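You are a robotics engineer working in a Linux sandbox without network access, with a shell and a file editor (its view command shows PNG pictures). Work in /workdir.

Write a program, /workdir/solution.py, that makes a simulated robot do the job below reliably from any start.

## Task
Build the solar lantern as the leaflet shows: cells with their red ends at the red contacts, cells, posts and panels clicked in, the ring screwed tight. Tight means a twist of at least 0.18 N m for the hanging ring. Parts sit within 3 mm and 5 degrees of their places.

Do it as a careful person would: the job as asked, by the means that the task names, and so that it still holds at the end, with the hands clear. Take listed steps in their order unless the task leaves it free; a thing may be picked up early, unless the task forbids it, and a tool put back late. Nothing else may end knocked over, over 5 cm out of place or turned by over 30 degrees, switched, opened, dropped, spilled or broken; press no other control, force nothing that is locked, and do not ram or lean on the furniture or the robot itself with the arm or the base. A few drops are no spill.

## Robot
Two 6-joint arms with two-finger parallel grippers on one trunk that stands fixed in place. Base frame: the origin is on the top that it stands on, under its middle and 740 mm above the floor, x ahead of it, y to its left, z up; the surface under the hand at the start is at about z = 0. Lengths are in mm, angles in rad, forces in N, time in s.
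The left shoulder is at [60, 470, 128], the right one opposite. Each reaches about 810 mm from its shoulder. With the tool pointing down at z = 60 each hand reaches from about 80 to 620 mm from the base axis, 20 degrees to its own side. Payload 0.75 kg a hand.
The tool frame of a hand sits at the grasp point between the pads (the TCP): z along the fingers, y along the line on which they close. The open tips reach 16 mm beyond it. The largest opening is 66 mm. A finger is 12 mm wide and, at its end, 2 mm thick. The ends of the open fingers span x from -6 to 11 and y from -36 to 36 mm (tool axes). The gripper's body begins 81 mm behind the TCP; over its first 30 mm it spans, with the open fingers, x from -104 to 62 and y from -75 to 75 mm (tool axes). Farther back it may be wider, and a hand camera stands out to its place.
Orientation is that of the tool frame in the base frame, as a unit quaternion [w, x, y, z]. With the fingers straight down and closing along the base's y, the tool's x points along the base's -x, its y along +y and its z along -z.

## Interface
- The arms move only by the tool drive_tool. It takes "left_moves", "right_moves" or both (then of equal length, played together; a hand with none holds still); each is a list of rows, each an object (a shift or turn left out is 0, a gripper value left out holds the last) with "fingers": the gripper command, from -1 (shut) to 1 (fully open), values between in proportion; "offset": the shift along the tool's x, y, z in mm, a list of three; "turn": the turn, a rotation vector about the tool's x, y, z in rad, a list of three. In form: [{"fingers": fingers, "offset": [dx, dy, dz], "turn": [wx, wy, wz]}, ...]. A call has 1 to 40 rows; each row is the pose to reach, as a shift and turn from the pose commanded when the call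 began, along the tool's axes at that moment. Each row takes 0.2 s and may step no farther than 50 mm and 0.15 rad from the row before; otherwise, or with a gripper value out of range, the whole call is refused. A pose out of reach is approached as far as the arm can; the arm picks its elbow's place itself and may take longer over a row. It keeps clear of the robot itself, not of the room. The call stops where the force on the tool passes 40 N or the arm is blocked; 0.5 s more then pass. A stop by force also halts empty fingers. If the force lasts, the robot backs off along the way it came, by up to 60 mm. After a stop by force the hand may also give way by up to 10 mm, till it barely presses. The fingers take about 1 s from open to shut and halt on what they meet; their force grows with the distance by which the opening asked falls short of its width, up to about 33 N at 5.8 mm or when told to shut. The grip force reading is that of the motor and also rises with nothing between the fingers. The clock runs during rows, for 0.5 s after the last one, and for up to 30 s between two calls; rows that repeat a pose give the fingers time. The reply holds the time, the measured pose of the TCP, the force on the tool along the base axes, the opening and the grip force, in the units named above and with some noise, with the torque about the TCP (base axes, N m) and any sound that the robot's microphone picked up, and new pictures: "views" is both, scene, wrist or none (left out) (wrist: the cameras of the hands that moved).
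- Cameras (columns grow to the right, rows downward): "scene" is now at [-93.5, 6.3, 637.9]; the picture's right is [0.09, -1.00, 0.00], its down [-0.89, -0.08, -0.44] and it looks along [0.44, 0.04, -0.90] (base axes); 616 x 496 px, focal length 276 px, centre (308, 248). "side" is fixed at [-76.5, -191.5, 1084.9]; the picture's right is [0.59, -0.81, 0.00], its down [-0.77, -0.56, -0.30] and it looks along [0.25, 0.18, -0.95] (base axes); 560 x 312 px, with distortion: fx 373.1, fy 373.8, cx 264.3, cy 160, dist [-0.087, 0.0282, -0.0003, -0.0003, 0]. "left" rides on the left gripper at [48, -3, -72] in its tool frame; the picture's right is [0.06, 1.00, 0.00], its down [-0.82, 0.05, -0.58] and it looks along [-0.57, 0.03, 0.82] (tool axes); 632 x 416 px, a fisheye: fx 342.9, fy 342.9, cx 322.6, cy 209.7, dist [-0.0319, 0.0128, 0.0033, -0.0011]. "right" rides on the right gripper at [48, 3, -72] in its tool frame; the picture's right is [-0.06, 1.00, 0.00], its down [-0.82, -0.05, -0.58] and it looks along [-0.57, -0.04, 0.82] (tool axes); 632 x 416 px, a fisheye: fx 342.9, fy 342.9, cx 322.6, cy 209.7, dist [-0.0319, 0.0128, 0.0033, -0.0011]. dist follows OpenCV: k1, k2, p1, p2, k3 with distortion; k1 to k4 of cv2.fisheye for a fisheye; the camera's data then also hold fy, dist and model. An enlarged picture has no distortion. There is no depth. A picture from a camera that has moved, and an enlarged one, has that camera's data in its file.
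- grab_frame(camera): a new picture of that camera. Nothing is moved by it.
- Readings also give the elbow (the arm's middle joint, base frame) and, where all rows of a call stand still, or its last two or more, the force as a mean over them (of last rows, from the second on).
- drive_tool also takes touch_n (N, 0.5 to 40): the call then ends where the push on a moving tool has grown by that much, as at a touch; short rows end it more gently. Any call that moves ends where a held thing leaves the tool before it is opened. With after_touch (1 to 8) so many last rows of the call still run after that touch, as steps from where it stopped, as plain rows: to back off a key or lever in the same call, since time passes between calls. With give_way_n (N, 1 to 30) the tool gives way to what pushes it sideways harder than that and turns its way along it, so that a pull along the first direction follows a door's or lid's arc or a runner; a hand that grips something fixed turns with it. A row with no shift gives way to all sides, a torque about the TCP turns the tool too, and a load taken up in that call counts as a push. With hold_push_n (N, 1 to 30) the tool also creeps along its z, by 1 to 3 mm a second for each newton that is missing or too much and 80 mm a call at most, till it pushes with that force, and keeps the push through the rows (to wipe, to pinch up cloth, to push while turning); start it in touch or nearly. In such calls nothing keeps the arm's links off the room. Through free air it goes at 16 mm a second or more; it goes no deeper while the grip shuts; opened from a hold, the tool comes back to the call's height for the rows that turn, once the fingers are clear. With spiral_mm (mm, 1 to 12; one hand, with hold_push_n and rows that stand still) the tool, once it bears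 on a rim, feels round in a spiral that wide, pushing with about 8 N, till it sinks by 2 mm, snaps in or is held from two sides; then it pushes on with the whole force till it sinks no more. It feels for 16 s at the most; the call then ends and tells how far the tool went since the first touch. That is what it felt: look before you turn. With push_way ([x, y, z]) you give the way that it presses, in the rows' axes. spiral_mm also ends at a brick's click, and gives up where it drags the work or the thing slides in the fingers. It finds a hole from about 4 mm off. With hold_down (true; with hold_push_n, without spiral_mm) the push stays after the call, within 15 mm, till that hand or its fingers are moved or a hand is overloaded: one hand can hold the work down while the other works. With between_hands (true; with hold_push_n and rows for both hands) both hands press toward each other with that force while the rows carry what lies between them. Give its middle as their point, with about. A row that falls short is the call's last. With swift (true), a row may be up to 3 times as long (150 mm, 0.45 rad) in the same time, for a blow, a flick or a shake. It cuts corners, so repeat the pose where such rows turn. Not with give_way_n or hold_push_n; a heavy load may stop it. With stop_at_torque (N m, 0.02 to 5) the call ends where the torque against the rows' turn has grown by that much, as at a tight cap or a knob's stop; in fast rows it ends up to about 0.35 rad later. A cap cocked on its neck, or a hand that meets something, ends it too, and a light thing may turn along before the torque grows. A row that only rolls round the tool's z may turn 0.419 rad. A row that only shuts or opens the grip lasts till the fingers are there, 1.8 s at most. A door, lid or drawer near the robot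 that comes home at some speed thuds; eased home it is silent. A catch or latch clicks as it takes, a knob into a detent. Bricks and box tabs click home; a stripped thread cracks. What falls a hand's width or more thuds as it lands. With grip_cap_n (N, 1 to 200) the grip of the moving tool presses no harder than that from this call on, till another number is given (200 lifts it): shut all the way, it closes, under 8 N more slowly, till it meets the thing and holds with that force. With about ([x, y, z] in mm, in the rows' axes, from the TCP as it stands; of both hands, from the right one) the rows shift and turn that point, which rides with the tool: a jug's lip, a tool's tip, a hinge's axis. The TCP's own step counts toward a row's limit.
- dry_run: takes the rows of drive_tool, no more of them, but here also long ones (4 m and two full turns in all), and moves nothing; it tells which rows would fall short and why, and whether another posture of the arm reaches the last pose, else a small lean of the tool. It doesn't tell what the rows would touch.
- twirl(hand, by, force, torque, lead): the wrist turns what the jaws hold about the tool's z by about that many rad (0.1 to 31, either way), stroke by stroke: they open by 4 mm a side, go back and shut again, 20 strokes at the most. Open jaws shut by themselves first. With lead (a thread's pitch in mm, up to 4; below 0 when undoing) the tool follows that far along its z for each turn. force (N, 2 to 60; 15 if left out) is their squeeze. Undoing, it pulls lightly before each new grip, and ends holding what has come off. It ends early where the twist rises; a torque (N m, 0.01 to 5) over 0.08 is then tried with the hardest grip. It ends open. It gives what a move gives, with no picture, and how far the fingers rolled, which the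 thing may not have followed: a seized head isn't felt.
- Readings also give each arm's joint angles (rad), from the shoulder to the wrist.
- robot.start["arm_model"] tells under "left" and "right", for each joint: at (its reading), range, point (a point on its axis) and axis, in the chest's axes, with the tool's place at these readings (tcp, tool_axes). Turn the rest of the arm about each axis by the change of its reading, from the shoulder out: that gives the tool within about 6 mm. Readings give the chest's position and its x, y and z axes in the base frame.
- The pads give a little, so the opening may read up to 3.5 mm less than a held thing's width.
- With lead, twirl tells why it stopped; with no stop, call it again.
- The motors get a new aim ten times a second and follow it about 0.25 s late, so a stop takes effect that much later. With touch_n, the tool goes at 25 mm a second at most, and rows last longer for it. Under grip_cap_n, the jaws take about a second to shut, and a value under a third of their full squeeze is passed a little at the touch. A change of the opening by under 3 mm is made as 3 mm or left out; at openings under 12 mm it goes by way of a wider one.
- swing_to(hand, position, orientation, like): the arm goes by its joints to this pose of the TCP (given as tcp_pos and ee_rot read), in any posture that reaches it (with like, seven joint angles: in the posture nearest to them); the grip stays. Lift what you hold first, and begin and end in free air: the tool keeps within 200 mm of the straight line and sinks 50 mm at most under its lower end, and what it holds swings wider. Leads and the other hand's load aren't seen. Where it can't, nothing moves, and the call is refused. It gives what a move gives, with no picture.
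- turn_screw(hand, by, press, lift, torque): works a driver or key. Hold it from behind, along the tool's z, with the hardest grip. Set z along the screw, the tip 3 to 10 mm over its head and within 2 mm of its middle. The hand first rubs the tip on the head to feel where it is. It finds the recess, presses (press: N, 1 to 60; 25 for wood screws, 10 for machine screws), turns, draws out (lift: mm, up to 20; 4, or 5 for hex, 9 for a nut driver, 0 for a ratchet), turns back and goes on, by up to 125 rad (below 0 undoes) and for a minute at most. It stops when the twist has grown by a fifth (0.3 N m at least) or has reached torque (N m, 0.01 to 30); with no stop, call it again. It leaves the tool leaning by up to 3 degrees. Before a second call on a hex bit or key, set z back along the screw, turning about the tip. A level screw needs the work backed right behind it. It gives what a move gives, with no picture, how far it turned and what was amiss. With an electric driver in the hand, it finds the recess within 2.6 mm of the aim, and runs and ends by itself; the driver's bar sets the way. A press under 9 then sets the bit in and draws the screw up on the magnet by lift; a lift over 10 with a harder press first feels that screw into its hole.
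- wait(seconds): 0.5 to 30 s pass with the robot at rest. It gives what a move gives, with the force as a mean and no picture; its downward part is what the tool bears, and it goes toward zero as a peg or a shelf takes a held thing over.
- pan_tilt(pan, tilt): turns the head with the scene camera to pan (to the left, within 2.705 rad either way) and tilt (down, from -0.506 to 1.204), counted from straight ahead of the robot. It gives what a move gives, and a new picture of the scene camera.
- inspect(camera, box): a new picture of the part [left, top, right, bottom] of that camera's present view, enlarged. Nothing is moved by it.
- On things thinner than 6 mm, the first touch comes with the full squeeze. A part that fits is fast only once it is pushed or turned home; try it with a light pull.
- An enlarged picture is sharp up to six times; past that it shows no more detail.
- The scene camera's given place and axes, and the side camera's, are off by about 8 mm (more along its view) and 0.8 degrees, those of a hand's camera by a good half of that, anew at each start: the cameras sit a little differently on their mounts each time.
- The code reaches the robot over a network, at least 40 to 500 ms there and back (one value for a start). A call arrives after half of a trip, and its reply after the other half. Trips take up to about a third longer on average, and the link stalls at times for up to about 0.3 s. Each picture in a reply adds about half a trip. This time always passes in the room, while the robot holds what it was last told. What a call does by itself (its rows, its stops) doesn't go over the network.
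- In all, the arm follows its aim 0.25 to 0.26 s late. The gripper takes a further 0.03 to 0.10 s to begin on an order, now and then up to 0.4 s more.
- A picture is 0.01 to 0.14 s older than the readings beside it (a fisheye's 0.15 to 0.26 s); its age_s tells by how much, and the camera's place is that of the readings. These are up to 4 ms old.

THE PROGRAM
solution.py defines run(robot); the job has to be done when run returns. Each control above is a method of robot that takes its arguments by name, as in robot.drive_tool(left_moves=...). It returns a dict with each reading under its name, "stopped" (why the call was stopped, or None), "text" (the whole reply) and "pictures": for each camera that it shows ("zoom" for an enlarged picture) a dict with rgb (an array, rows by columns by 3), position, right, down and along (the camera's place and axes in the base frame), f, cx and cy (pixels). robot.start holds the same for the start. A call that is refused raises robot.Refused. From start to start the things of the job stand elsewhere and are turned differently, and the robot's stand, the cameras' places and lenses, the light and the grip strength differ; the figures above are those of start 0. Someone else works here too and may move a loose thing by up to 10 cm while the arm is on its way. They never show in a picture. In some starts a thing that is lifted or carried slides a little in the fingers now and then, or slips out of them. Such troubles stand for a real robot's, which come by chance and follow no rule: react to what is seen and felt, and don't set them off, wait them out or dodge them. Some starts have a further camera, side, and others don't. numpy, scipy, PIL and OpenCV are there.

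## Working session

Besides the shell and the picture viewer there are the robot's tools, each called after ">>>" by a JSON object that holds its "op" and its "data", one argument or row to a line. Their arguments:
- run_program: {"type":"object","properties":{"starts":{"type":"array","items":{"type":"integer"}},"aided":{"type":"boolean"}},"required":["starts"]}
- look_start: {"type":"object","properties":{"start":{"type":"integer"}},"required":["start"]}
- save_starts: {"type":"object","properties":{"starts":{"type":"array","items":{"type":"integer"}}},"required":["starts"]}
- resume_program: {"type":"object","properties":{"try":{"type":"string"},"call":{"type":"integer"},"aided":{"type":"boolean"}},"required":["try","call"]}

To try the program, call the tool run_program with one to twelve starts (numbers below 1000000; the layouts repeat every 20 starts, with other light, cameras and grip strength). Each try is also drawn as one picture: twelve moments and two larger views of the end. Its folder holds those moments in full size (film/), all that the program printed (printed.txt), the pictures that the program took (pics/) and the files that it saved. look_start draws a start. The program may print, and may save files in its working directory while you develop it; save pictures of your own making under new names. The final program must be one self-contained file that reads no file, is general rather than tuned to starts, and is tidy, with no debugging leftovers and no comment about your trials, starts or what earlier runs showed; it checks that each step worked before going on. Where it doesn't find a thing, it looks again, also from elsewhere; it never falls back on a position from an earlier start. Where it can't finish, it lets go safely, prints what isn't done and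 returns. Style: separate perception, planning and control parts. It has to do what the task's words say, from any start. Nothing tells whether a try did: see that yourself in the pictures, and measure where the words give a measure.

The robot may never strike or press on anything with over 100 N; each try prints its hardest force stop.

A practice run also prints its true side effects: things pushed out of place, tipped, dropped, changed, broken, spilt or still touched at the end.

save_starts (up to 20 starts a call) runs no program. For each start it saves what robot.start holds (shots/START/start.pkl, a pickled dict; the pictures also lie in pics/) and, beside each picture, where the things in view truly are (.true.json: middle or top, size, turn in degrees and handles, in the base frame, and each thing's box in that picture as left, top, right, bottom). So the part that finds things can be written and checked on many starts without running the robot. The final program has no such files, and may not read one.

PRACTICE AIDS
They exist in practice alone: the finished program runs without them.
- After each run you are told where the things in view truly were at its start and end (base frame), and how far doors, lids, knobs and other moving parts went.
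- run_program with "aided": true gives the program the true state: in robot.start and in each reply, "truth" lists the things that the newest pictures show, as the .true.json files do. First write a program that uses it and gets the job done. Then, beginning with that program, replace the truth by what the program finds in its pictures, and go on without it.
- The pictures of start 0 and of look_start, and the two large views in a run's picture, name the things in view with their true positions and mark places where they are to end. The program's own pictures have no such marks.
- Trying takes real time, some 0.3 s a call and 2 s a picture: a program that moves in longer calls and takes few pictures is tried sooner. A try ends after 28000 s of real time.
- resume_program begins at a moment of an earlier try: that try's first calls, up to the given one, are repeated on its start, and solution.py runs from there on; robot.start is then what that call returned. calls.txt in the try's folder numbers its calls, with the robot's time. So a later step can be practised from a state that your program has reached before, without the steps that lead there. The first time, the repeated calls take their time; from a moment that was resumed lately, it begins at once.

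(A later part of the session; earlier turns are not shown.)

```bash
cd /workdir && cat src/f_arm.py
```

```text
# ---------------------------------------------------------------- control

STIFFNESS = np.array([43.0, 265.0, 227.0, 78.0, 37.0, 17.0])    # N m per rad
DRAG = np.array([4.5, 0.3, 0.3, 2.0, 1.3, 3.7]) / 1000          # rad of lag from friction without load
DROOP = np.array([0, 0, 0, 0, -0.002, 0])                       # rad by which a freed joint rests off its aim
SHOULDER = np.eye(6)[1]
NOTCH = 0.0008                                                  # half a step of a motor, in rad


class Setback(Exception):
    """Something did not go as planned."""


class Link:
    """Calls the robot, and keeps the hands' models abreast of its readings."""

    def __init__(self, robot):
        self.robot = robot
        self.hands = [Hand(side, robot.start) for side in ("left", "right")]
        self.clicks = 0     # how many click fits have been heard to take, less those heard to let go
        self.reply = robot.start

    def call(self, name, **arguments):
        try:
            reply = getattr(self.robot, name)(**arguments)
        except self.robot.Refused as refusal:
            raise Setback(f"{name} was refused: {refusal}") from refusal
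        sounds = " ".join(line for line in reply["text"].splitlines() if line.startswith("heard"))
        self.clicks += sounds.count("snap") - sounds.count("pop")
        if "left_tcp_pos" in reply:
            self.reply = reply
            for hand in self.hands:
                angles = np.array(reply[f"{hand.side}_joint angles"])[JOINTS]
                hand.update(hand.chain.sharpened(angles, reply[f"{hand.side}_tcp_pos"]), reply[f"{hand.side}_grip_width"])
        return reply


class Arm:
    """Drives one soft arm, aiming each joint ahead of its goal by what weight and friction cost it."""

    def __init__(self, link, hand):
        self.link, self.hand, self.chain = link, hand, hand.chain
        self.way = np.ones(6)
        self.bias, self.droop = np.zeros((2, 6)), DROOP
        self.aim = hand.q - self.chain.weight(hand.q) / STIFFNESS
        self.in_step = False

    def lag(self, q, way):
        sag = self.chain.weight(q) / STIFFNESS
        return sag - way * (DRAG + 0.56 * np.abs(sag)) + np.where(way > 0, *self.bias)

    def neutral(self, step=0.0):
        """The aim that bears just the arm's weight, where it is or a step further on."""
        q = self.hand.q + step
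        return q - self.chain.weight(q) / STIFFNESS - self.droop

    def learn(self, miss, gain):
        """Correct the lag, for the way each joint went last, by how far it has come to rest beyond its goal."""
        self.bias = np.clip(self.bias + gain * np.clip(miss, -0.008, 0.008) * [self.way > 0, self.way < 0], -0.02, 0.02)

    def driven(self, step, joints, push=0.0):
        """The aim for a step or a push, in which only these joints are driven through their friction."""
        moving = np.isin(range(6), joints) & (np.abs(step + push) > NOTCH / 2)
        self.way = np.where(moving, np.sign(step + push), self.way)
        q = self.hand.q + step
        return np.where(moving, q - self.lag(q, self.way), self.neutral(step)) + push

    def synchronise(self):
        """After a stop the commanded pose is uncertain; in free air, command it outright."""
        if not self.in_step:
            aim = self.neutral()
            pose = self.chain.pose(aim)
            *xyz, w = Rotation.from_matrix(pose.R).as_quat().tolist()
            like = np.insert(aim, 2, 0.0).tolist()
            with contextlib.suppress(Setback):
                self.link.call("swing_to", hand=self.hand.side, position=pose.p.tolist(), orientation=[w, *xyz], like=like)
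                self.aim, self.in_step = aim, True

    def send(self, aims):
        """Play a list of joint aims, one a row."""
        while aims:
            origin, rows = self.chain.pose(self.aim), []
            for aim in aims[:40]:
                twist = origin.twist_to(self.chain.pose(aim))
                if np.linalg.norm(twist[3:]) > 2.9:
                    break
                rows.append({"offset": twist[:3].tolist(), "turn": twist[3:].tolist()})
            reply = self.link.call("drive_tool", **{f"{self.hand.side}_moves": rows})
            self.aim, aims = aims[len(rows) - 1], aims[len(rows):]
            stopped, load = reply["stopped"] or ("at the end of its reach" * ("out of reach" in reply["text"])), self.hand.load
            if stopped:
                self.aim, self.in_step = self.hand.q, False
            if load and ("left the tool" in stopped or self.hand.width < max(load.kind.width - 5.5, 0.5)):
                self.hand.drop()
                raise Setback(f"the {load.kind.name} slipped out of the fingers")
            if stopped:
                raise Setback(f"the arm was {stopped}")

    def spaced(self, aims, pace):
        """Fill in aims so that no step is longer than pace."""
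        filled = [self.aim]
        for aim in aims:
            count = int(stride(self.chain.pose(filled[-1]), self.chain.pose(aim)) / pace) + 1
            filled += list(np.linspace(filled[-1], aim, count + 1)[1:])
        return filled[1:]

    def follow(self, path, pace, free=True):
        """Go along a list of postures, easing in and out. In free air the misses teach the lag."""
        poses = [self.chain.pose(q) for q in path]
        lengths = np.cumsum([0] + [stride(a, b) + 1e-6 for a, b in zip(poses, poses[1:])])
        marks, step = [0.0], 0.0
        while marks[-1] < lengths[-1]:
            step = min(pace, 2 * step + 4, 0.45 * (lengths[-1] - marks[-1]) + 0.8)
            marks.append(marks[-1] + step)
        postures = np.array([np.interp(marks[1:], lengths, angles) for angles in np.transpose(path)]).T
        sent, driven, aims = self.hand.q, np.zeros(6, bool), [self.neutral()]
        for q in postures:
            moving = (np.abs(q - sent) > NOTCH) | (driven & ((q - sent) * self.way > 0))
            self.way = np.where(moving, np.sign(q - sent), self.way)
            sent, driven = np.where(moving, q, sent), driven | moving
            aims.append(np.where(moving, q - self.lag(q, self.way), aims[-1]))
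        self.send(self.spaced(aims[1:], 29.0) + aims[-1:])
        if free:
            self.learn((self.hand.q - sent) * driven, 0.35)

    def slide(self, goal, pace=10.0, free=True):
        """Move the tool straight to a pose."""
        self.synchronise()
        path = straight(self.hand, self.hand.q, goal)
        if path is None or self.hand.leeway(path[-1]) < -0.05:
            raise Setback("a pose is out of reach")
        self.follow(path, pace, free)

    def travel(self, room, goal):
        self.synchronise()
        route = plan_route(self.hand, room, goal)
        if route is None:
            raise Setback("there is no free route")
        self.go(route)

    def go(self, route):
        self.synchronise()
        self.follow(route, 20.0 if self.hand.load else 26.0)

    def attempt(self, route):
        """Try a route with an empty hand. Returns whether it got to the end."""
        with contextlib.suppress(Setback):
            self.go(route)
            return True
        return False

    def settle(self, goal, point, tolerance=1.3):
        """Bring the tool to a pose, judged at a point that is given in its frame."""
        for _ in range(3):
            if np.linalg.norm(self.hand.tool.pose(point) - goal(point)) < tolerance and gap(self.hand.tool.pose, goal)[1] < 0.7:
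                break
            self.slide(goal)

    def motion(self, point):
        """How a point, given in the tool's frame, shifts and turns with each joint."""
        return self.chain.jacobian(self.hand.q + self.hand.offsets, self.hand.tool.pose(point))

    def hover(self, goal, point, height):
        """Go to where a dip by the shoulder takes the tool to a pose, and a point that rides with it so far down."""
        q = self.hand.joints_for(goal, self.hand.q)
        if q is None:
            raise Setback("a pose is out of reach")
        self.settle(self.hand.pose_at(q + SHOULDER * height / self.motion(point)[2, 1]), point)

    def dip(self, goal, point, height):
        """Lower a point by the shoulder, to some height over its goal, and steer it there with the wrist.

        While the shoulder moves, the wrist's joints are shaken free of their friction and settle close to their aims."""
        pose, J, step = self.hand.tool.pose, self.motion(point), np.zeros(6)
        miss = np.r_[goal(point) - pose(point), rotvec(goal.R @ pose.R.T)[2]]
        step[[1, 3, 4, 5]] = np.linalg.solve(J[[0, 1, 2, 5]][:, [1, 3, 4, 5]], miss)
        step += SHOULDER * height / J[2, 1]
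        wanted, aim = self.hand.q + step, self.driven(step, [1, 5])
        self.send(self.spaced([aim], 8.0) + [aim])
        if height > 0:
            self.droop = self.droop + [0, 0, 0, 0.5, 0.5, 0] * np.clip(self.hand.q - wanted, -0.008, 0.008)

    def press(self, force, point, sideways=(0, 0)):
        """Push down at a point, given in the tool's frame, and keep pushing. Only the shoulder goes along."""
        aim = self.driven(np.zeros(6), [1], np.r_[sideways, -force] @ self.motion(point)[:3] / 1000 / STIFFNESS)
        self.send(self.spaced([aim], 3.0) + [aim] * 2)

    def relax(self):
        """Take the force off the tool without moving it."""
        self.send(self.spaced([self.neutral()], 6.0))

    def roll_left(self):
        """How much farther the tool can turn about its own axis."""
        return self.chain.limits[5, 1] - 0.2 - self.chain.handedness * self.hand.q[5]

    def roll(self, angle, pause=0):
        """Turn the tool about its own axis. Returns the twist on it, read after a pause of so many rows."""
        aim = self.aim + np.eye(6)[5] * angle * self.chain.handedness
        self.send(self.spaced([aim], 50.0) + [aim] * pause)
        return -self.hand.tool.pose.R[:, 2] @ self.link.reply[f"{self.hand.side}_torque"]

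    def jaws(self, width):
        command = float(np.clip(2 * width / WIDEST - 1, -1, 1))
        self.link.call("drive_tool", **{f"{self.hand.side}_moves": [{"fingers": command}]})
        return self.hand.width
```

```bash
cd /workdir && cat src/g_bench.py
```

```text
# ---------------------------------------------------------------- the bench: what stands where

HEAD_POSES = [(0, 1.15), (0.15, 1.05), (-0.15, 1.2)]
# Camera's side (from the direction of reach), tilt and distance of the looks that calibrate an arm.
CALIBRATION_LOOKS = [(180, 0, 300), (140, 25, 280), (90, 15, 250), (50, -20, 260), (-20, -45, 240), (-70, -15, 250),
                     (-110, 20, 250), (-170, 30, 250)]
IN_GRIP = np.r_[1.5, 0.4, 1.5, np.radians([1.0, 2.5, 1.5])]
SLID_IN_GRIP = np.r_[5, 0.4, 5, np.radians([1.0, 10, 3])]
SCENE_PLAY = spread(0.7, 1, 0.02, 0.03)     # how far the scene camera may disagree with a hand's
SURE = 0.45     # the share of an outline that a picture has to bear out


class Bench:
    """The robot's knowledge of the work top, and the looks that keep it true."""

    def __init__(self, robot):
        self.link = Link(robot)
        self.hands = self.link.hands
        self.arms = {hand: Arm(self.link, hand) for hand in self.hands}
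        self.eyes = {hand: Camera(self.link, hand.side, hand.camera) for hand in self.hands}
        self.fixtures = [Body(foot_shape(), Pose(hand.foot)) for hand in self.hands] + [Body(mast_shape())]
        self.scene = self.calibration = self.base = self.home = None
        self.parts, self.trays = [], []

    def everything(self):
        return self.fixtures + self.parts + [body for hand in self.hands for body in hand.bodies]

    def lantern(self, kinds=None):
        return [part for part in self.parts if self.base in part.chain() and (kinds is None or part.kind in kinds)]

    def loose(self, kind=None):
        return [part for part in self.parts if part.parent is None and part is not self.base and kind in (None, part.kind)]

    def seated(self, kind, seat):
        """The part that sits in a seat, or None."""
        return next((part for part in self.lantern([kind]) if np.linalg.norm((part.local.p - seat.p)[:2]) < 1), None)

    def missing(self):
        """The kinds of the parts that are yet to be found."""
        missing = [kind for kind, _ in STEPS]
        for part in self.parts:
            if part.kind in missing:
                missing.remove(part.kind)
        return missing

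    def surroundings(self, part):
        """All that stands on the work top, but for one part and what it bears."""
        return [body for body in self.fixtures + self.parts if part not in body.chain()]

    def room(self, hand):
        return Room([body for body in self.everything() if hand.tool not in body.chain()])

    def park(self, hand):
        place = hand.foot * [0, 0.9, 0] + [340, 0, 240]
        if np.linalg.norm(hand.tool.pose.p - place) > 40:
            self.arms[hand].travel(self.room(hand), Pose(place, hand_down(hand.azimuth(place) + 180)))

    def make_way(self, hand):
        for other in self.hands:
            if other is not hand:
                self.park(other)

    def look(self, hand, points=None, margin=12):
        """A picture by a hand's camera, once the arm has come to rest."""
        self.link.call("wait", seconds=0.5)
        return self.eyes[hand].view(points, margin)

    def tiles(self):
        """Enlarged pictures by the scene camera that cover the work top."""
        return [self.scene.view(np.vstack([oblong((-30, 340), (y - 170, y + 170), z) for z in (0, 100)]), 0)
                for y in (-250, 0, 250)]

    def prepare(self, attempt):
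        """Calibrate the cameras and the arms on the larger parts, and find the rest."""
        self.make_way(None)
        pan, tilt = HEAD_POSES[attempt % len(HEAD_POSES)]
        picture = self.link.call("pan_tilt", pan=pan, tilt=tilt)["pictures"]["scene"]
        self.scene = Camera(self.link, "scene", Body(local=camera_pose(picture)))
        self.calibration = Calibration(self.hands, self.scene.body)
        self.parts, self.fixtures = [], self.fixtures[:3]
        self.scene.balance([200, 0, 0], self.everything())
        self.parts = find_parts(self.tiles(), [BASE, DECK, ROOF], self.everything(), doubt=12)
        self.base = next((part for part in self.parts if part.kind is BASE), None)
        if not self.base:
            raise Setback("the base is not in sight")
        for part in self.parts:
            self.calibration.add(None, self.scene.view(corners_of([part])), part, self.everything())
        self.calibration.solve()
        leaflet = find_parts([self.scene.view()], [LEAFLET], self.everything(), doubt=4)
        if not leaflet and attempt < len(HEAD_POSES):
            raise Setback("the leaflet is not in sight")
        self.fixtures += leaflet
        for hand in self.hands:
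            self.calibrate(hand)
        tiles = self.tiles()
        for part in self.parts:
            if not self.still_there(tiles, part):
                raise Setback(f"the {part.kind.name} moved while the arms were calibrated")
        self.parts += find_parts(tiles, self.missing(), self.everything())
        sides = [[part for part in self.loose() if part.pose.p[1] * side > 0] for side in SIDES]
        self.trays = [tray_under(parts) for parts in sides if parts]
        self.home = self.base.pose

    def calibrate(self, hand):
        Fit({hand.camera: spread(4, 4, 0.3, 0.3)}, hand.bodies).acquire(self.look(hand), hand.fingers, 40, play=3)
        self.calibration.add_fingers(hand)
        for look in CALIBRATION_LOOKS:
            self.take_bearing(hand, self.base, *look)
        for part in self.loose():
            if abs(part.pose.p[1] - hand.foot[1]) < 350:
                self.take_bearing(hand, part, -150, -10, 220)
        self.park(hand)
        misses = [miss for s, miss in zip(self.calibration.sightings, self.calibration.solve()) if s.hand is hand]
        if len(misses) < 5 or np.median(misses) > 3:
            raise Setback(f"the {hand.side} arm's sightings don't agree")

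    def take_bearing(self, hand, landmark, yaw, tilt, distance):
        """Add a hand's look at a landmark to the calibration, if the hand can get there."""
        point = landmark.pose([0, 0, 45])
        route = plan_route(hand, self.room(hand), gaze(hand, point, hand.azimuth(point) + yaw, tilt, distance))
        if not route or not self.arms[hand].attempt(route):
            return
        known = sum(s.hand is hand for s in self.calibration.sightings)
        if known == 0:
            self.eyes[hand].balance(point, self.everything())
        placed = landmark.local
        if known < 3:
            Fit({hand.tool: spread(25, 25, 4, 4)}, self.everything()).acquire(self.look(hand), [landmark], 110)
            landmark.place(hand.pose_at(hand.q) @ hand.tool.pose.inv() @ landmark.pose)
            hand.update(hand.q, hand.width)
        view = self.look(hand, corners_of([landmark]), 20)
        fit = Fit({landmark: spread(4, 4, 0.7, 1)}, self.everything()).refine([(view, [landmark])], 4.0)
        if fit.support()[0] > SURE:
            self.calibration.add(hand, view, landmark, self.everything())
        landmark.local = placed
        self.calibration.solve()

    def track(self, views, bodies, frame, near, far, reach, variants=()):
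        """Fit a frame near where it is believed to be, or up to reach mm off if that suits the pictures clearly better.

        Returns how well the first picture bears it out."""
        searches = [(near, ())] + [(far, (view, bodies, reach * view.scale(bodies[0]), variants, 2)) for view in views]
        searches.append((near, (views[0], bodies, 6 * views[0].scale(bodies[0]), (), 2, 1.2)))
        best, share, found = -1.0, 0.0, frame.local
        for deviations, search in searches:
            fit = Fit({frame: deviations, self.scene.body: SCENE_PLAY}, self.everything())
            if search:
                fit.acquire(*search)
            fit.refine([(view, bodies) for view in views], 1.0 if search else 1.7 * near[:3].max())
            merit = sum(fit.merit(view) for view in views)
            if merit > best + 0.06 and not (search and fit.strain() > 3.5):
                best, share, found = merit, fit.support(view=views[0])[0], frame.local
            fit.restore(fit.priors)
            if share > 0.93:
                break
        frame.local = found
        return share

    def watch(self, hand, part, margin):
        """Pictures of a part by a hand's camera and by the scene camera."""
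        return [self.look(hand, corners_of([part]), margin), self.scene.view(corners_of([part]), 15)]

    def locate(self, hand, part):
        """Fit a part that the hand is about to take. Returns how far off it was."""
        believed = part.local
        near, far = standing(part, 2.4, 0.4, 4), standing(part, 12, 0.8 if part.kind in PANES else 4, 12)
        if self.track(self.watch(hand, part, 35), [part], part, near, far, 20) < 0.55:
            part.local = believed
            raise Setback(f"the {part.kind.name} is not where it was seen")
        return gap(believed, part.local)[0]

    def check_grip(self, hand):
        """Fit the part in a hand."""
        believed = hand.pinch.local
        swings = [(hand.pinch, np.radians([0, 0, 0, 0, angle, 0])) for angle in (-14, -7, 7, 14)]
        if self.track(self.watch(hand, hand.load, 30), [hand.load], hand.pinch, IN_GRIP, SLID_IN_GRIP, 10, swings) < 0.35:
            hand.pinch.local = believed
            raise Setback(f"the {hand.load.kind.name} is not seen in the fingers")

    def check_pane(self, hand):
        """Fit the pane in a hand: first across its plane, then within it."""
        view = self.look(hand, corners_of([hand.load]), 45)
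        for play in (2.5, 1.0):
            Fit({hand.pinch: IN_GRIP * [0.01, 1, 0.01, 1, 0.01, 1]}, self.everything()).refine([(view, [hand.load])], play)
            if play > 1:
                match_ends(view, hand.load, hand.pinch)

    def sight(self, hand, play, grip_too=False):
        """Fit the lantern under the part that a hand holds, by that hand's camera and the scene camera.

        Returns by how much that changes the place of the part over the lantern."""
        marks, before = self.lantern(hand.load.kind.marks), self.base.pose.inv() @ hand.load.pose
        bodies = marks + [hand.load]
        points = corners_of(bodies)
        near = points[np.linalg.norm(points - hand.load.pose.p, axis=1) < 70]
        sights = [(self.look(hand, near, 25), bodies if grip_too else marks), (self.scene.view(points), bodies)]
        self.fit_lantern(sights, play, {hand.pinch: IN_GRIP / 2} if grip_too else {})
        return gap(before, self.base.pose.inv() @ hand.load.pose)[0]

    def fit_lantern(self, sights, play, free):
        """Fit the lantern, along with other free frames."""
        self.base.local, mount = flat(*self.base.pose.p[:2], BASE.rest, self.base.pose.yaw), self.scene.body.local
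        frames = {self.base: spread(play, 0.5, 0.15, play / 2), self.scene.body: SCENE_PLAY, **free}
        fit = Fit(frames, self.everything()).refine(sights, play)
        if fit.support(self.lantern())[0] < SURE:
            fit.restore(fit.priors)
            raise Setback("the lantern is not where it was seen")
        self.scene.body.local = mount

    def find_lantern(self):
        """Fit the lantern by the scene camera, though it may have been shifted or turned."""
        bodies, believed = self.lantern(), self.base.local
        view = self.scene.view(corners_of(bodies), 50)
        turned = yaw_variants(self.base, range(-40, 41, 10))
        if self.track([view], bodies, self.base, spread(2.4, 0.5, 0.15, 2), spread(70, 0.5, 0.15, 25), 115, turned) < SURE:
            self.base.local = believed
            raise Setback("the lantern is not in sight")

    def still_there(self, tiles, part):
        placed = part.local
        there = confirm(facing(tiles, part), part, self.everything()) > 0.35 and gap(placed, part.local)[0] < 5
        part.local = placed
        return there

    def survey(self):
        """Find the loose parts that have gone astray."""
        tiles = self.tiles()
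        astray = [part for part in self.loose() if not self.still_there(tiles, part)]
        self.parts = [part for part in self.parts if part not in astray]
        self.parts += find_parts(tiles, self.missing(), self.everything())

    def search(self, kind):
        """Look over the work top with the hands' cameras till a loose part of this kind is found."""
        for hand in self.hands:
            self.make_way(hand)
            for x, share in itertools.product((230, 80), (0.7, 0.4, 0.1)):
                point = np.array([x, share * hand.foot[1], 0])
                route = plan_route(hand, self.room(hand), gaze(hand, point, hand.azimuth(point) + 180, 0, 290))
                if route and self.arms[hand].attempt(route):
                    self.parts += find_parts([self.look(hand)], [kind], self.everything())
                if self.loose(kind):
                    return
        raise Setback(f"no {kind.name} is to be found")
```

```bash
cd /workdir && cat src/b_kit.py && cat src/e_kin.py | sed -n 60,414p
```

```text
# ---------------------------------------------------------------- the kit's parts and the gripper

# Red, green, blue of a face turned up, and how freely its look may vary.
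PAINTS = {
    "table": (112, 120, 126, 1.6), "room": (140, 140, 135, 2.5), "slate": (85, 97, 108, 1.0),
    "green": (46, 138, 73, 1.3), "white": (208, 213, 212, 1.0), "hole": (75, 78, 78, 1.4),
    "yellow": (220, 208, 25, 1.2), "ochre": (130, 120, 15, 1.4), "gold": (205, 170, 40, 1.2),
    "red": (205, 50, 48, 1.2), "teal": (55, 165, 170, 1.2), "black": (42, 42, 41, 1.0),
    "frost": (250, 255, 255, 1.2), "grey": (150, 158, 156, 1.2), "paper": (225, 222, 210, 1.2),
    "mirror": (175, 175, 172, 1.3), "steel": (150, 155, 152, 2.0), "thread": (205, 203, 203, 1.6),
    "rust": (170, 75, 50, 1.8), "solar": (62, 55, 72, 1.6), "groove": (22, 22, 22, 1.0),
    "casing": (62, 60, 58, 1.0),
}
SIDES = (-1, 1)
ROD_TOP = 160.0
FINGERTIP = np.array([2.0, 0.0, 16.0])
PINCH = Pose([2.0, 0.0, 10.0])
WIDEST = 66.0
MAST = Pose([22, 0, 0], rot_y(-13))


def taper(lower, upper, paint, **options):
    return Solid(oblong(*lower), oblong(*upper), paint, **options)


def spot(radius, z, paint):
    return drum(radius, (z, z + 0.05), paint, corners=20, rims=(False, True))


def base_shape():
    solids = [block(both(56), both(46), (0, 5), "green"),
              drum(3, (3, 145), "steel", corners=16, rims=(False, False)),
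              drum(3, (145, ROD_TOP - 1.2), "thread", corners=16, rims=(False, False)),
              drum(3, (ROD_TOP - 1.2, ROD_TOP), "thread", 2, corners=16, rims=(False, True)),
              block(both(11), (-48, -46), (9, 19), "black", seen=False)]
    for s in SIDES:
        end, side = (s * 56, s * 52.9), (s * 46, s * 42.9)
        solids += [block(end, both(46), (0, 25.7), "green"), block(both(56), side, (0, 25.7), "green"),
                   taper((end, both(46), 25.7), ((s * 56, s * 53.9), both(46), 27.1), "green"),
                   taper((both(56), side, 25.7), (both(56), (s * 46, s * 43.9), 27.1), "green")]
        for y in (-21, 21):
            xs, ys = (s * 33.2, s * 34.8), (y - 7, y + 7)
            solids += [block(xs, ys, (5, 18), "rust" if s > 0 else "green"),
                       taper((xs, ys, 18), ((s * 33.75, xs[1]), ys, 19.2), "red" if s > 0 else "frost")]
            solids += [block((s * 23, s * 25), (y + t * 9.5, y + t * 12.5), (5, 17), "green") for t in SIDES]
    return Shape(solids)


def cell_shape():
    lying = Pose(R=rot_y(90))
    return Shape([drum(9, (-32.5, 24.3), "teal", at=lying), drum(9, (24.3, 31.3), "red", at=lying)])


def deck_shape():
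    sockets = [block(both(4.4), both(4.4), (16, 16.05), "hole", at=flat(s * 46, t * 36), rims=(False, True))
               for s in SIDES for t in SIDES]
    return Shape([block(both(56), both(46), (4, 16), "white"), drum(13, (16, 28), "white"), spot(3.7, 28, "hole"),
                  block(both(52), both(42), (0, 4), "white", seen=False)] + sockets)


def column_shape():
    strips = [block((10, 12.6), both(2.2), (7.5, 49), "gold", at=flat(0, 0, 0, a)) for a in range(0, 360, 45)]
    return Shape([drum(12, (0, 56), "grey"), spot(3.9, 56, "hole")] + strips)


def cone_shape():
    return Shape([drum(23, (0, 13.9), "slate", rims=(False, False)),
                  drum(23, (13.9, 14), "mirror", rims=(False, True)), spot(3.7, 14, "black")])


def post_shape():
    solids = [block(both(3), both(3), (8, 93), "groove"), block(both(4), both(4), (0, 8), "black")]
    for s in SIDES:
        for t in SIDES:
            rib = (s * 1.9, s * 6), (t * 1.9, t * 6)
            solids += [block(*rib, (8, 90), "black"),
                       taper((*rib, 90), ((s * 3.55, s * 6), (t * 3.55, t * 6), 93), "black")]
    return Shape(solids)


def pane_shape(width):
    full, blunt = (both(width / 2), both(1.5)), (both(width / 2 - 0.75), both(0.75))
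    return Shape([block(*full, (3, 80), "frost"), taper((*full, 80), (*blunt, 83), "frost", smooth=True, rims=(False, "soft")),
                  taper((*blunt, 0), (*full, 3), "frost", smooth=True, rims=("soft", False))], rack=24)


def roof_shape():
    return Shape([block(both(60), both(50), (5.5, 10.6), "yellow"), drum(13, (10.6, 23), "yellow"), spot(3.7, 23, "ochre")])


def seal_shape():
    return Shape([drum(11, (0, 8), "red"), spot(4, 8, "hole")])


def ring_shape():
    section = circle(4, 0, 12) + [14.9, 0, 0]
    turns = [section @ rot_y(a).T + [0, 0, 31.3] for a in np.linspace(0, 360, 19)]
    hoop = [Solid(a, b, "black", smooth=True, rims=(False, False)) for a, b in zip(turns, turns[1:])]
    return Shape(hoop + [drum(11, (0, 14), "black")])


def panel_shape():
    return Shape([block(both(45), both(13), (0, 5), "solar")])


def leaflet_shape():
    return Shape([block((0, 2), both(214), (0, 296), "paper", at=Pose(R=rot_y(35)))])


def foot_shape():
    return Shape([drum(110, (0, 11), "casing", corners=8, at=flat(0, 0, 0, 22.5)),
                  drum(68, (11, 80), "casing", corners=16), drum(58, (80, 160), "casing", corners=12),
                  block((-190, -70), both(55), (0, 70), "casing")])


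def mast_shape():
    return Shape([drum(48, (0, 12), "grey", at=Pose(MAST.p), corners=12), block(both(20), both(20), (0, 450), "casing", at=MAST)])


def finger_shape(side):
    def section(back, xs):
        return oblong(xs, (side * 0.07 * back, side * (1.3 + 0.38 * back)), FINGERTIP[2] - back)

    tip, middle, knuckle = section(0, (-3.1, 7.0)), section(34, (-13, 14.8)), section(60, (-27, 31))
    return Shape([Solid(tip, middle, "black", rims=(True, False)), Solid(middle, knuckle, "black", seen=False),
                  block((-27, 31), (side * 4, side * 26), (-44, -77), "black", seen=False)])


def palm_shape():
    boxes = [(both(22), both(75), (-77, -110)), (both(30), both(30), (-110, -215)),
             ((-50, -107), both(22), (-103, -152))]
    bracket = taper(((-20, -22), both(12), -81), ((-20, -90), both(12), -106), "black", seen=False)
    return Shape([block(*box, "black", seen=False) for box in boxes] + [bracket])


def lens_shape():
    return Shape([block(both(9), both(9), (-17, 0), "black", seen=False)])


def hand_down(yaw, tilt=0.0):
    """Fingers down, the camera on the side named by yaw, the wrist leaning that way by tilt."""
    return rot_z(yaw) @ rot_y(tilt) @ rot_x(180)


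def grip(x, z, yaw=0.0, tilt=0.0):
    """The tool's pose in a part's frame: fingertips at height z, and x along yaw from its middle."""
    R = hand_down(yaw, tilt)
    return Pose(rot_z(yaw) @ [x, 0, z] - R @ FINGERTIP, R)


def turns(step):
    return [rot_z(a) for a in np.arange(0, 360, step)]


def leaning(x, z, tilts, yaws=(0,)):
    """Grips x off a part's middle, on either side, with the wrist leaning outward and the lowest fingertip corner at z."""
    return [grip(s * x, z + 5 * np.sin(np.radians(tilt)), yaw, s * tilt)
            for yaw in yaws for tilt in tilts for s in (SIDES if x or tilt else (1,))]


@dataclass(eq=False)
class Kind:
    name: str
    shape: Shape
    key: str            # the paint by which it is spotted
    period: float       # it looks the same after a turn by so many degrees; 0 if it is round
    rest: float         # height of its frame as it waits on a tray
    width: float = 0.0  # across the grip
    grips: list = field(default_factory=list)
    alike: tuple = ()   # turns in its own frame that make no difference to the build
    entry: float = 0.0  # height over its seat at which it first meets the lantern
    marks: tuple = ()   # the kinds of part by which its seat is sighted
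    click: float = 0.0  # the hardest push, in N, that its click fit may take; 0 if it has none
    hover: float = 10.0  # height over its entry from which it is sighted
    spare: list = field(default_factory=list)   # grips that only serve to move it elsewhere
    match: float = 0.42     # how well a picture has to match it for it to count as found
    wobble: float = 0.0     # by how many degrees it may lean about its length as it waits
    stand: float = 0.0  # height of its frame on the bare work top; None if it would topple there


LEAFLET = Kind("leaflet", leaflet_shape(), "paper", 180, 12)
BASE = Kind("base", base_shape(), "green", 360, 1, 6, leaning(0, 144, (0, 20), range(0, 180, 45)), turns(360), stand=1)
CELL = Kind("cell", cell_shape(), "teal", 360, 20, 18, leaning(10, -4.5, [23], (0, 180)),
            [rot_x(a) for a in (0, -4, 4)], 14, [BASE], click=34, stand=9)
DECK = Kind("deck", deck_shape(), "white", 180, 8, 26, [grip(-2, 20.5, yaw, 29) for yaw in range(0, 360, 30)],
            turns(180), ROD_TOP - 27, [BASE])
COLUMN = Kind("LED column", column_shape(), "gold", 45, 8, 25, leaning(0, 36, (0, 12)), turns(45), ROD_TOP - 51, [BASE, DECK])
CONE = Kind("mirror cone", cone_shape(), "mirror", 0, 8, 46, leaning(0, 5, (0, 12)), turns(30), ROD_TOP - 107, [BASE, DECK, COLUMN])
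POST = Kind("post", post_shape(), "black", 90, 9, 12, leaning(0, 73, (0, 12)), turns(90), 8, [DECK], click=22, hover=22)
PANE = dict(alike=turns(180), entry=85, marks=[DECK, POST], match=0.74, wobble=2, stand=None)
WIDE_PANE = Kind("wide pane", pane_shape(85), "frost", 180, 8, 3, [grip(12, 69), grip(12, 70, 0, 15), grip(24, 71, 0, -8)], **PANE)
NARROW_PANE = Kind("narrow pane", pane_shape(65), "frost", 180, 8, 3, [grip(x, z, 0, tilt) for z in (66, 52)
                                                                       for x, tilt in ((2, 0), (0, 15), (14, -8))], **PANE)
PANES = (WIDE_PANE, NARROW_PANE)
ROOF = Kind("roof", roof_shape(), "yellow", 180, 8, 26, leaning(0, 14, (0, 12), range(0, 180, 30)), turns(180),
            ROD_TOP - 118.2, [BASE, DECK, POST])
SEAL = Kind("seal", seal_shape(), "red", 0, 8, 22, leaning(0, 2, (0, 15)), turns(30), ROD_TOP - 141.2, [BASE, ROOF])
RING = Kind("ring", ring_shape(), "black", 180, 8, 8, [grip(2, 24)], turns(180), ROD_TOP - 154, [BASE, ROOF, SEAL],
            spare=leaning(0, 34, (15, 22)))
PANEL = Kind("solar panel", panel_shape(), "solar", 180, 16, 26, leaning(30, 1, (0, 10, 20)) + leaning(38, 1, (0, 10)),
             turns(180), 2, [ROOF], click=34)

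# The leaflet's steps: each part and its seat in the base's frame.
STEPS = ([(CELL, flat(0, y, 14.6)) for y in (21, -21)]
         + [(DECK, flat(0, 0, 23)), (COLUMN, flat(0, 0, 51)), (CONE, flat(0, 0, 107))]
         + [(POST, flat(s * 46, t * 36, 30.6)) for s in (1, -1) for t in (1, -1)]
         + [(WIDE_PANE, flat(0, t * 36, 39)) for t in (1, -1)]
         + [(NARROW_PANE, flat(s * 46, 0, 39, 90)) for s in (1, -1)]
         + [(ROOF, flat(0, 0, 118.2)), (SEAL, flat(0, 0, 141.2)), (RING, flat(0, 0, 154))]
         + [(PANEL, flat(0, y, 128.8)) for y in (31, -31)])

    def solve(self, pose, near=None):
        """The joints for a pose, next to near if that is given; None if there are none."""
        q = self.seed(pose) if near is None else np.array(near, float)
        for _ in range(25):
            axes, points, tool = self.walk(q)
            miss = np.r_[(pose.p - tool.p) / 300, rotvec(pose.R @ tool.R.T)]
            if np.abs(miss).max() < 1e-6:
                return q if near is not None else np.r_[q[:5], wrap(q[5], 2 * np.pi)]
            J = np.vstack([np.cross(axes, tool.p - points).T / 300, axes.T])
            step = np.linalg.solve(J.T @ J + 1e-6 * np.eye(6), J.T @ miss)
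            q += step * min(1.0, 0.5 / np.abs(step).max())
        return None


class Hand:
    """Where one gripper truly is: its chain, with the joints' offsets that were found by sight."""

    def __init__(self, side, start):
        self.side = side
        self.chain = Chain(start["arm_model"][side], np.array(start["chest position"]))
        self.offsets = np.zeros(6)
        self.q, self.width, self.load = self.chain.zero, WIDEST, None
        self.tool = Body(palm_shape())
        self.mount = self.chain.tip.inv() @ camera_pose(start["pictures"][side])
        self.camera = Body(lens_shape(), self.mount, self.tool)
        self.fingers = [Body(finger_shape(s), parent=self.tool) for s in SIDES]
        self.pinch = Body(local=PINCH, parent=self.tool)
        self.bodies = [self.tool, self.camera] + self.fingers
        self.update(self.q, WIDEST)

    @property
    def foot(self):
        return self.chain.points[0] * [1, 1, 0]

    @property
    def grip(self):
        """The tool's pose in the frame of the part that it holds."""
        return (self.pinch.local @ self.load.local).inv()

    def update(self, q, width):
        self.q, self.width = q, width
        self.tool.local = self.pose_at(q)
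        for s, finger in zip(SIDES, self.fingers):
            finger.local = Pose([0, s * width / 2, 0])

    def drop(self):
        """The load has gone; till it is seen again it is taken to lie below."""
        part, pose = self.load, self.load.pose
        self.load, part.parent, part.local = None, None, flat(*pose.p[:2], part.kind.rest, pose.yaw)

    def pose_at(self, q):
        return self.chain.pose(q + self.offsets)

    def joints_for(self, pose, near=None):
        """The motor angles that put the tool at this pose, or None."""
        true = self.chain.solve(pose, None if near is None else near + self.offsets)
        return None if true is None else true - self.offsets

    def leeway(self, q):
        """How far, in rad, a posture is from the joints' limits, a straight elbow or wrist, the wall and the mast."""
        if q is None:
            return -1.0
        points, limits = self.chain.walk(q + self.offsets)[1], self.chain.limits
        forearm = np.linspace(points[2], points[4], 5)
        mast = np.linalg.norm(np.cross(forearm - MAST.p, MAST.R[:, 2]), axis=1).min()
        spare = min(points[2][1] - ELBOW_LIMIT, mast - 110)
        return min(*(q - limits[:, 0]), *(limits[:, 1] - q), (q[2] - 0.4) / 3, q[4] - 0.3, spare / 300)

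    def reaches(self, pose):
        """Whether the tool can get to a nearby pose."""
        return self.leeway(self.joints_for(pose, self.q)) > -0.04

    def pieces(self, pose, width=None, loaded=True):
        """The shapes and poses of the gripper, and of its load, with the tool at this pose."""
        width = self.width if width is None else width
        pieces = [(self.tool.shape, pose), (self.camera.shape, pose @ self.camera.local)]
        pieces += [(finger.shape, pose @ Pose([0, s * width / 2, 0])) for s, finger in zip(SIDES, self.fingers)]
        if loaded and self.load:
            pieces.append((self.load.shape, pose @ self.grip.inv()))
        return pieces

    def imagined(self, pose, width, part=None, grip=None):
        """A copy of this hand at another pose, to plan with."""
        ghost = copy.copy(self)
        ghost.q, ghost.width = self.joints_for(pose), width
        ghost.pinch, ghost.load = Body(), part and Body(part.shape, grip.inv())
        return ghost

    def azimuth(self, point):
        """The direction, in degrees, from the shoulder to a point."""
        return np.degrees(np.arctan2(point[1] - self.foot[1], point[0] - self.foot[0]))


# ---------------------------------------------------------------- planning: room, routes and grips

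FOOT_RIM = 118.0
WORK_PLACE = np.array([205.0, 25.0, BASE.rest])
SLACK = 2.5     # how far the jaws open to let go
SIDESTEPS = [np.zeros(3)] + [rot_z(a) @ [r, 0, 0] for r in (25, 55, 110) for a in (180, 135, -135, 0, 90, -90, 45, -45)]


class Room:
    """Everything that a hand has to keep clear of."""

    def __init__(self, bodies):
        self.things = [(body.shape, body.pose.inv(), body.centre, body.pose(body.shape.skin)) for body in bodies]

    def clearance(self, pieces, enough=15.0):
        least = enough
        for shape, pose in pieces:
            corners, centre, into_piece = pose(shape.vertices), pose(shape.centre), pose.inv()
            low, high = corners.min(0) - enough, corners.max(0) + enough
            least = min(least, corners[:, 2].min())
            for other, into_other, middle, skin in self.things:
                if np.linalg.norm(middle - centre) < shape.radius + other.radius + enough:
                    near = skin[((skin > low) & (skin < high)).all(1)]
                    if len(near):
                        least = min(least, shape.clearance(into_piece(near)).min())
                    least = min(least, other.clearance(into_other(corners)).min())
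        return least


def stride(a, b):
    """The length of a step between two poses, with a turn counted at 200 mm a radian."""
    distance, angle = gap(a, b)
    return max(distance, 200 * np.radians(angle))


def straight(hand, q, goal):
    """Postures along a straight line from posture q to a pose; None if it leaves the arm's reach."""
    start, path = hand.pose_at(q), [q]
    for share in np.linspace(0, 1, int(stride(start, goal) / 8) + 2)[1:]:
        path.append(hand.joints_for(start.toward(goal, share), path[-1]))
        if path[-1] is None:
            return None
    return path


def plan_route(hand, room, goal):
    """Postures from the present one to the goal, with as wide a berth as can be had; None if there are none."""
    return next(filter(None, (route_over(hand, room, goal, margin) for margin in (12.0, 7.0, 4.0))), None)


def route_over(hand, room, goal, margin):
    """Up as far as need be, across, and down."""
    ends = [hand.q, hand.joints_for(goal)]
    if hand.leeway(ends[1]) < 0:
        return None
    poses = [hand.pose_at(q) for q in ends]

    def clear(path, wanted):
        return (all(hand.leeway(q) > min(0, hand.leeway(hand.q)) - 0.02 for q in path)
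                and all(room.clearance(hand.pieces(hand.pose_at(q))) >= wanted for q in path))

    def climb(q, pose, height):
        least = min(margin, room.clearance(hand.pieces(pose)) - 1.5)
        for aside in SIDESTEPS:
            above = pose.shifted(rot_z(hand.azimuth(pose.p)) @ aside).raised(max(0, height - pose.p[2]))
            if clear([hand.joints_for(above, q)], margin):
                path = straight(hand, q, above)
                if path and clear(path[1:-1], least):
                    return path
        return None

    lowest = min(pose.p[2] for pose in poses)
    for height in np.arange(lowest, max(lowest + 100, 360), 25):
        up = climb(ends[0], poses[0], height)
        down = up and climb(ends[1], poses[1], height)
        if down:
            count = int(np.abs(down[-1] - up[-1]) @ [30, 25, 20, 12, 12, 7]) + 3
            across = list(np.linspace(up[-1], down[-1], count))
            if clear(across, margin - 1):
                return up + across[1:-1] + down[::-1]
    return None


def ease(hand, room, stations, brush=0.0):
    """How well the hand fits at each (pose, opening) of a list: more is better, below 0 it doesn't.

    It may brush things by so many mm."""
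    q, leeway = None, 0.25
    for pose, _ in stations:
        q = hand.joints_for(pose, q)
        leeway = min(leeway, hand.leeway(q))
        if leeway < 0.02 - 0.008 * brush:
            return -1.0
    clearance = brush + min(room.clearance(hand.pieces(pose, width, loaded=False), 8.0) for pose, width in stations)
    return -1.0 if clearance < 0.2 else 1 + np.sqrt(clearance) + 4 * leeway - 0.15 * abs(q[3]) - 0.05 * abs(q[5])


def headroom(room, part):
    """How far a part has to rise to be clear of everything."""
    return next((h for h in range(0, 160, 10) if room.clearance([(part.shape, part.pose.raised(h))]) > 4), 0)


def way_out(hand, part):
    """The tool's poses that lift a part. One that lies under the rim of the arm's foot is tipped up and drawn out first."""
    tool, skin = hand.tool.pose, part.pose(part.shape.skin)
    reach = np.linalg.norm(skin[:, :2] - hand.foot[:2], axis=1)
    if reach.min() > FOOT_RIM or skin[:, 2].max() > 35:
        return [tool.raised(25)]
    along = unit(part.pose.R[:, 0] * [1, 1, 0])
    along *= np.sign(along @ (part.centre - hand.foot))
    heel = Pose(skin[reach.argmin()])
    turn = np.cross(along, [0, 0, 1]) * 8 / (along @ (tool(FINGERTIP) - heel.p))
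    tipped = (heel @ Pose(R=rot(turn)) @ heel.inv() @ tool).raised(2)
    drawn = tipped.shifted(along * (FOOT_RIM - reach.min() + 2))
    return [tipped, drawn, Pose(drawn.p, tool.R).raised(20)]


def backed(pose, distance):
    return pose @ Pose([0, 0, -distance])


def taking(kind, tool):
    """The (pose, opening) pairs that a hand goes through to take a part."""
    wide = min(kind.width + 12, WIDEST)
    return [(tool, wide), (tool.raised(25), kind.width), (backed(tool, 20), wide), (backed(tool, 45), WIDEST)]


def putting(kind, tool, entry):
    loose = kind.width + SLACK
    return [(tool, loose), (backed(tool, 15), loose), (backed(tool, 40), loose), (tool.raised(entry + kind.hover), kind.width)]


def ranked(hand, room, options, brush=0.0):
    """Those of the (choice, stations) options that fit, as (ease, choice), the easiest first."""
    eased = [(ease(hand, room, stations, brush), choice) for choice, stations in options]
    return sorted([entry for entry in eased if entry[0] >= 0], key=lambda entry: -entry[0])


def ways_to_put(hand, room, kind, grip, place, entry, brush=0.0):
    """The poses in which a part, so gripped, can be put in a place."""
    poses = [place @ Pose(R=R) for R in kind.alike]
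    return ranked(hand, room, [(pose, putting(kind, pose @ grip, entry)) for pose in poses], brush)


@dataclass
class Grasp:
    hand: Hand
    grip: Pose      # the tool in the part's frame
    take: Pose      # the turn that relabels the part's frame before it is taken
    put: Pose       # where the part is to end


def plan_grasp(hand, room, part, grips, place, entry):
    """The best way for a hand to take a part and put it in a place, or None."""
    kind, grasps = part.kind, []
    for grip in grips:
        takes = ranked(hand, room, [(Pose(R=R), taking(kind, part.pose @ Pose(R=R) @ grip)) for R in kind.alike])
        puts = takes and ways_to_put(hand, room, kind, grip, place, entry)
        if puts:
            grasps.append((takes[0][0] + puts[0][0] - 0.02 * (180 - grip.lean), Grasp(hand, grip, takes[0][1], puts[0][1])))
    for _, grasp in sorted(grasps, key=lambda entry: -entry[0]):
        lift = max(25, headroom(room, part))
        laden = hand.imagined((part.pose @ grasp.take @ grasp.grip).raised(lift), kind.width, part, grasp.grip)
        if laden.q is not None and plan_route(laden, room, (grasp.put @ grasp.grip).raised(entry + kind.hover)):
            return grasp
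    return None


def plan_fitting(hands, room, part, seat):
    """A grasp that takes a part to its seat, or None."""
    nearest = sorted(hands, key=lambda hand: np.linalg.norm(hand.foot - [seat.p, part.pose.p], axis=1).sum())
    return next(filter(None, (plan_grasp(hand, room, part, part.kind.grips, seat, part.kind.entry) for hand in nearest)), None)


def plan_approach(hand, room, seat):
    """The seat, turned so that the part in the hand can be brought to it with the most ease; None if it can't."""
    kind = hand.load.kind
    ways = [wound_back(hand, pose) if kind is RING else pose
            for _, pose in ways_to_put(hand, room, kind, hand.grip, seat, kind.entry, 2.0)]
    return next((pose for pose in ways if plan_route(hand, room, pose.raised(kind.entry + kind.hover) @ hand.grip)), None)


def plan_detour(hands, room, part, seat, spots):
    """A grasp that sets a part down on one of the spots, from where a new grasp takes it to its seat."""
    kind = part.kind
    for spot in spots if kind.stand is not None else ():
        for hand in hands:
            for turn in (0, 35, -35, 90):
                place = flat(*spot, kind.stand, hand.azimuth(spot) + turn)
                grasp = plan_grasp(hand, room, part, kind.grips + kind.spare, place, 0)
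                if grasp and plan_fitting(hands, room, Part(kind, grasp.put), seat):
                    return grasp
    return None


def plan_rest(hand, room, spots):
    """A place on one of the spots where the part in the hand can be set down, or None."""
    kind = hand.load.kind
    for spot in spots:
        place = flat(*spot, kind.stand or 0, hand.load.pose.yaw)
        for _, pose in ways_to_put(hand, room, kind, hand.grip, place, 0, 2.0):
            if plan_route(hand, room, pose.raised(10) @ hand.grip):
                return pose
    return None


def wound_back(hand, place):
    """A round part's place, turned so that the wrist has its whole range left to screw it in."""
    q = hand.joints_for(place @ hand.grip)
    q[5] = -hand.chain.handedness * (hand.chain.limits[5, 1] - 0.2)
    return flat(*place.p, (hand.pose_at(q) @ hand.grip.inv()).yaw)


def plan_push(hand, room, point):
    """The tool's pose that sets the shut fingertips on a point from above, or None."""
    for tilt in (0, 12, 24):
        leans = [rot_z(a) @ rot_y(tilt) @ rot_z(-a) for a in range(0, 360, 45 if tilt else 360)]
        poses = [Pose(point, lean) @ grip(0, 0, hand.azimuth(point) + yaw) for lean in leans for yaw in range(0, 360, 45)]
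        for _, pose in ranked(hand, room, [(pose, [(pose.raised(h), 0) for h in (6, 20)]) for pose in poses])[:3]:
            if plan_route(hand, room, pose.raised(20)):
                return pose
    return None


def tray_under(parts):
    """The tray that these parts wait on, taken to be a little wider than they stand."""
    corners = corners_of(parts)
    low, high = corners.min(0) - 20, corners.max(0) + 20
    return Body(Shape([block((low[0], high[0]), (low[1], high[1]), (0, 8), "slate")]))


def berth(points, bodies):
    """How far each point lies from the nearest of the bodies."""
    return np.min([body.shape.clearance(body.pose.inv()(points)) for body in bodies], axis=0)


def bare_spots(kind, bodies):
    """Places on the work top with room to set a part down, those near the robot first."""
    grid = np.array([[x, y, 4.0] for x in range(90, 300, 20) for y in range(-200, 201, 20)])
    reach = np.linalg.norm(kind.shape.vertices[:, :2], axis=1).max()
    return [point[:2] for point in grid[berth(grid, bodies) > max(33, 0.8 * reach + 5)]]


def plan_stand(base, home, bodies):
    """Where the lantern had best stand: toward where both hands work at ease, but close to its home."""
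    toward = WORK_PLACE - home.p
    best = home.p + unit(toward) * np.clip(42, np.linalg.norm(toward) - 30, np.linalg.norm(toward))
    footprint = base.shape.skin[base.shape.skin[:, 2] < 5]
    stand = base.pose
    for share in np.linspace(0, 1, 30)[1:]:
        further = base.pose.shifted((best - base.pose.p) * [share, share, 0])
        if berth(further(footprint), bodies).min() < min(12, berth(stand(footprint), bodies).min()):
            break
        stand = further
    return stand


def gaze(hand, point, yaw, tilt, distance):
    """The tool's pose that shows a point in the camera's free half, just beyond the fingertips."""
    R = hand_down(yaw, tilt)
    return Pose(point - R @ (hand.camera.local.p * [1, 0, 1] + distance * unit([-0.38, 0, 1])), R)
```

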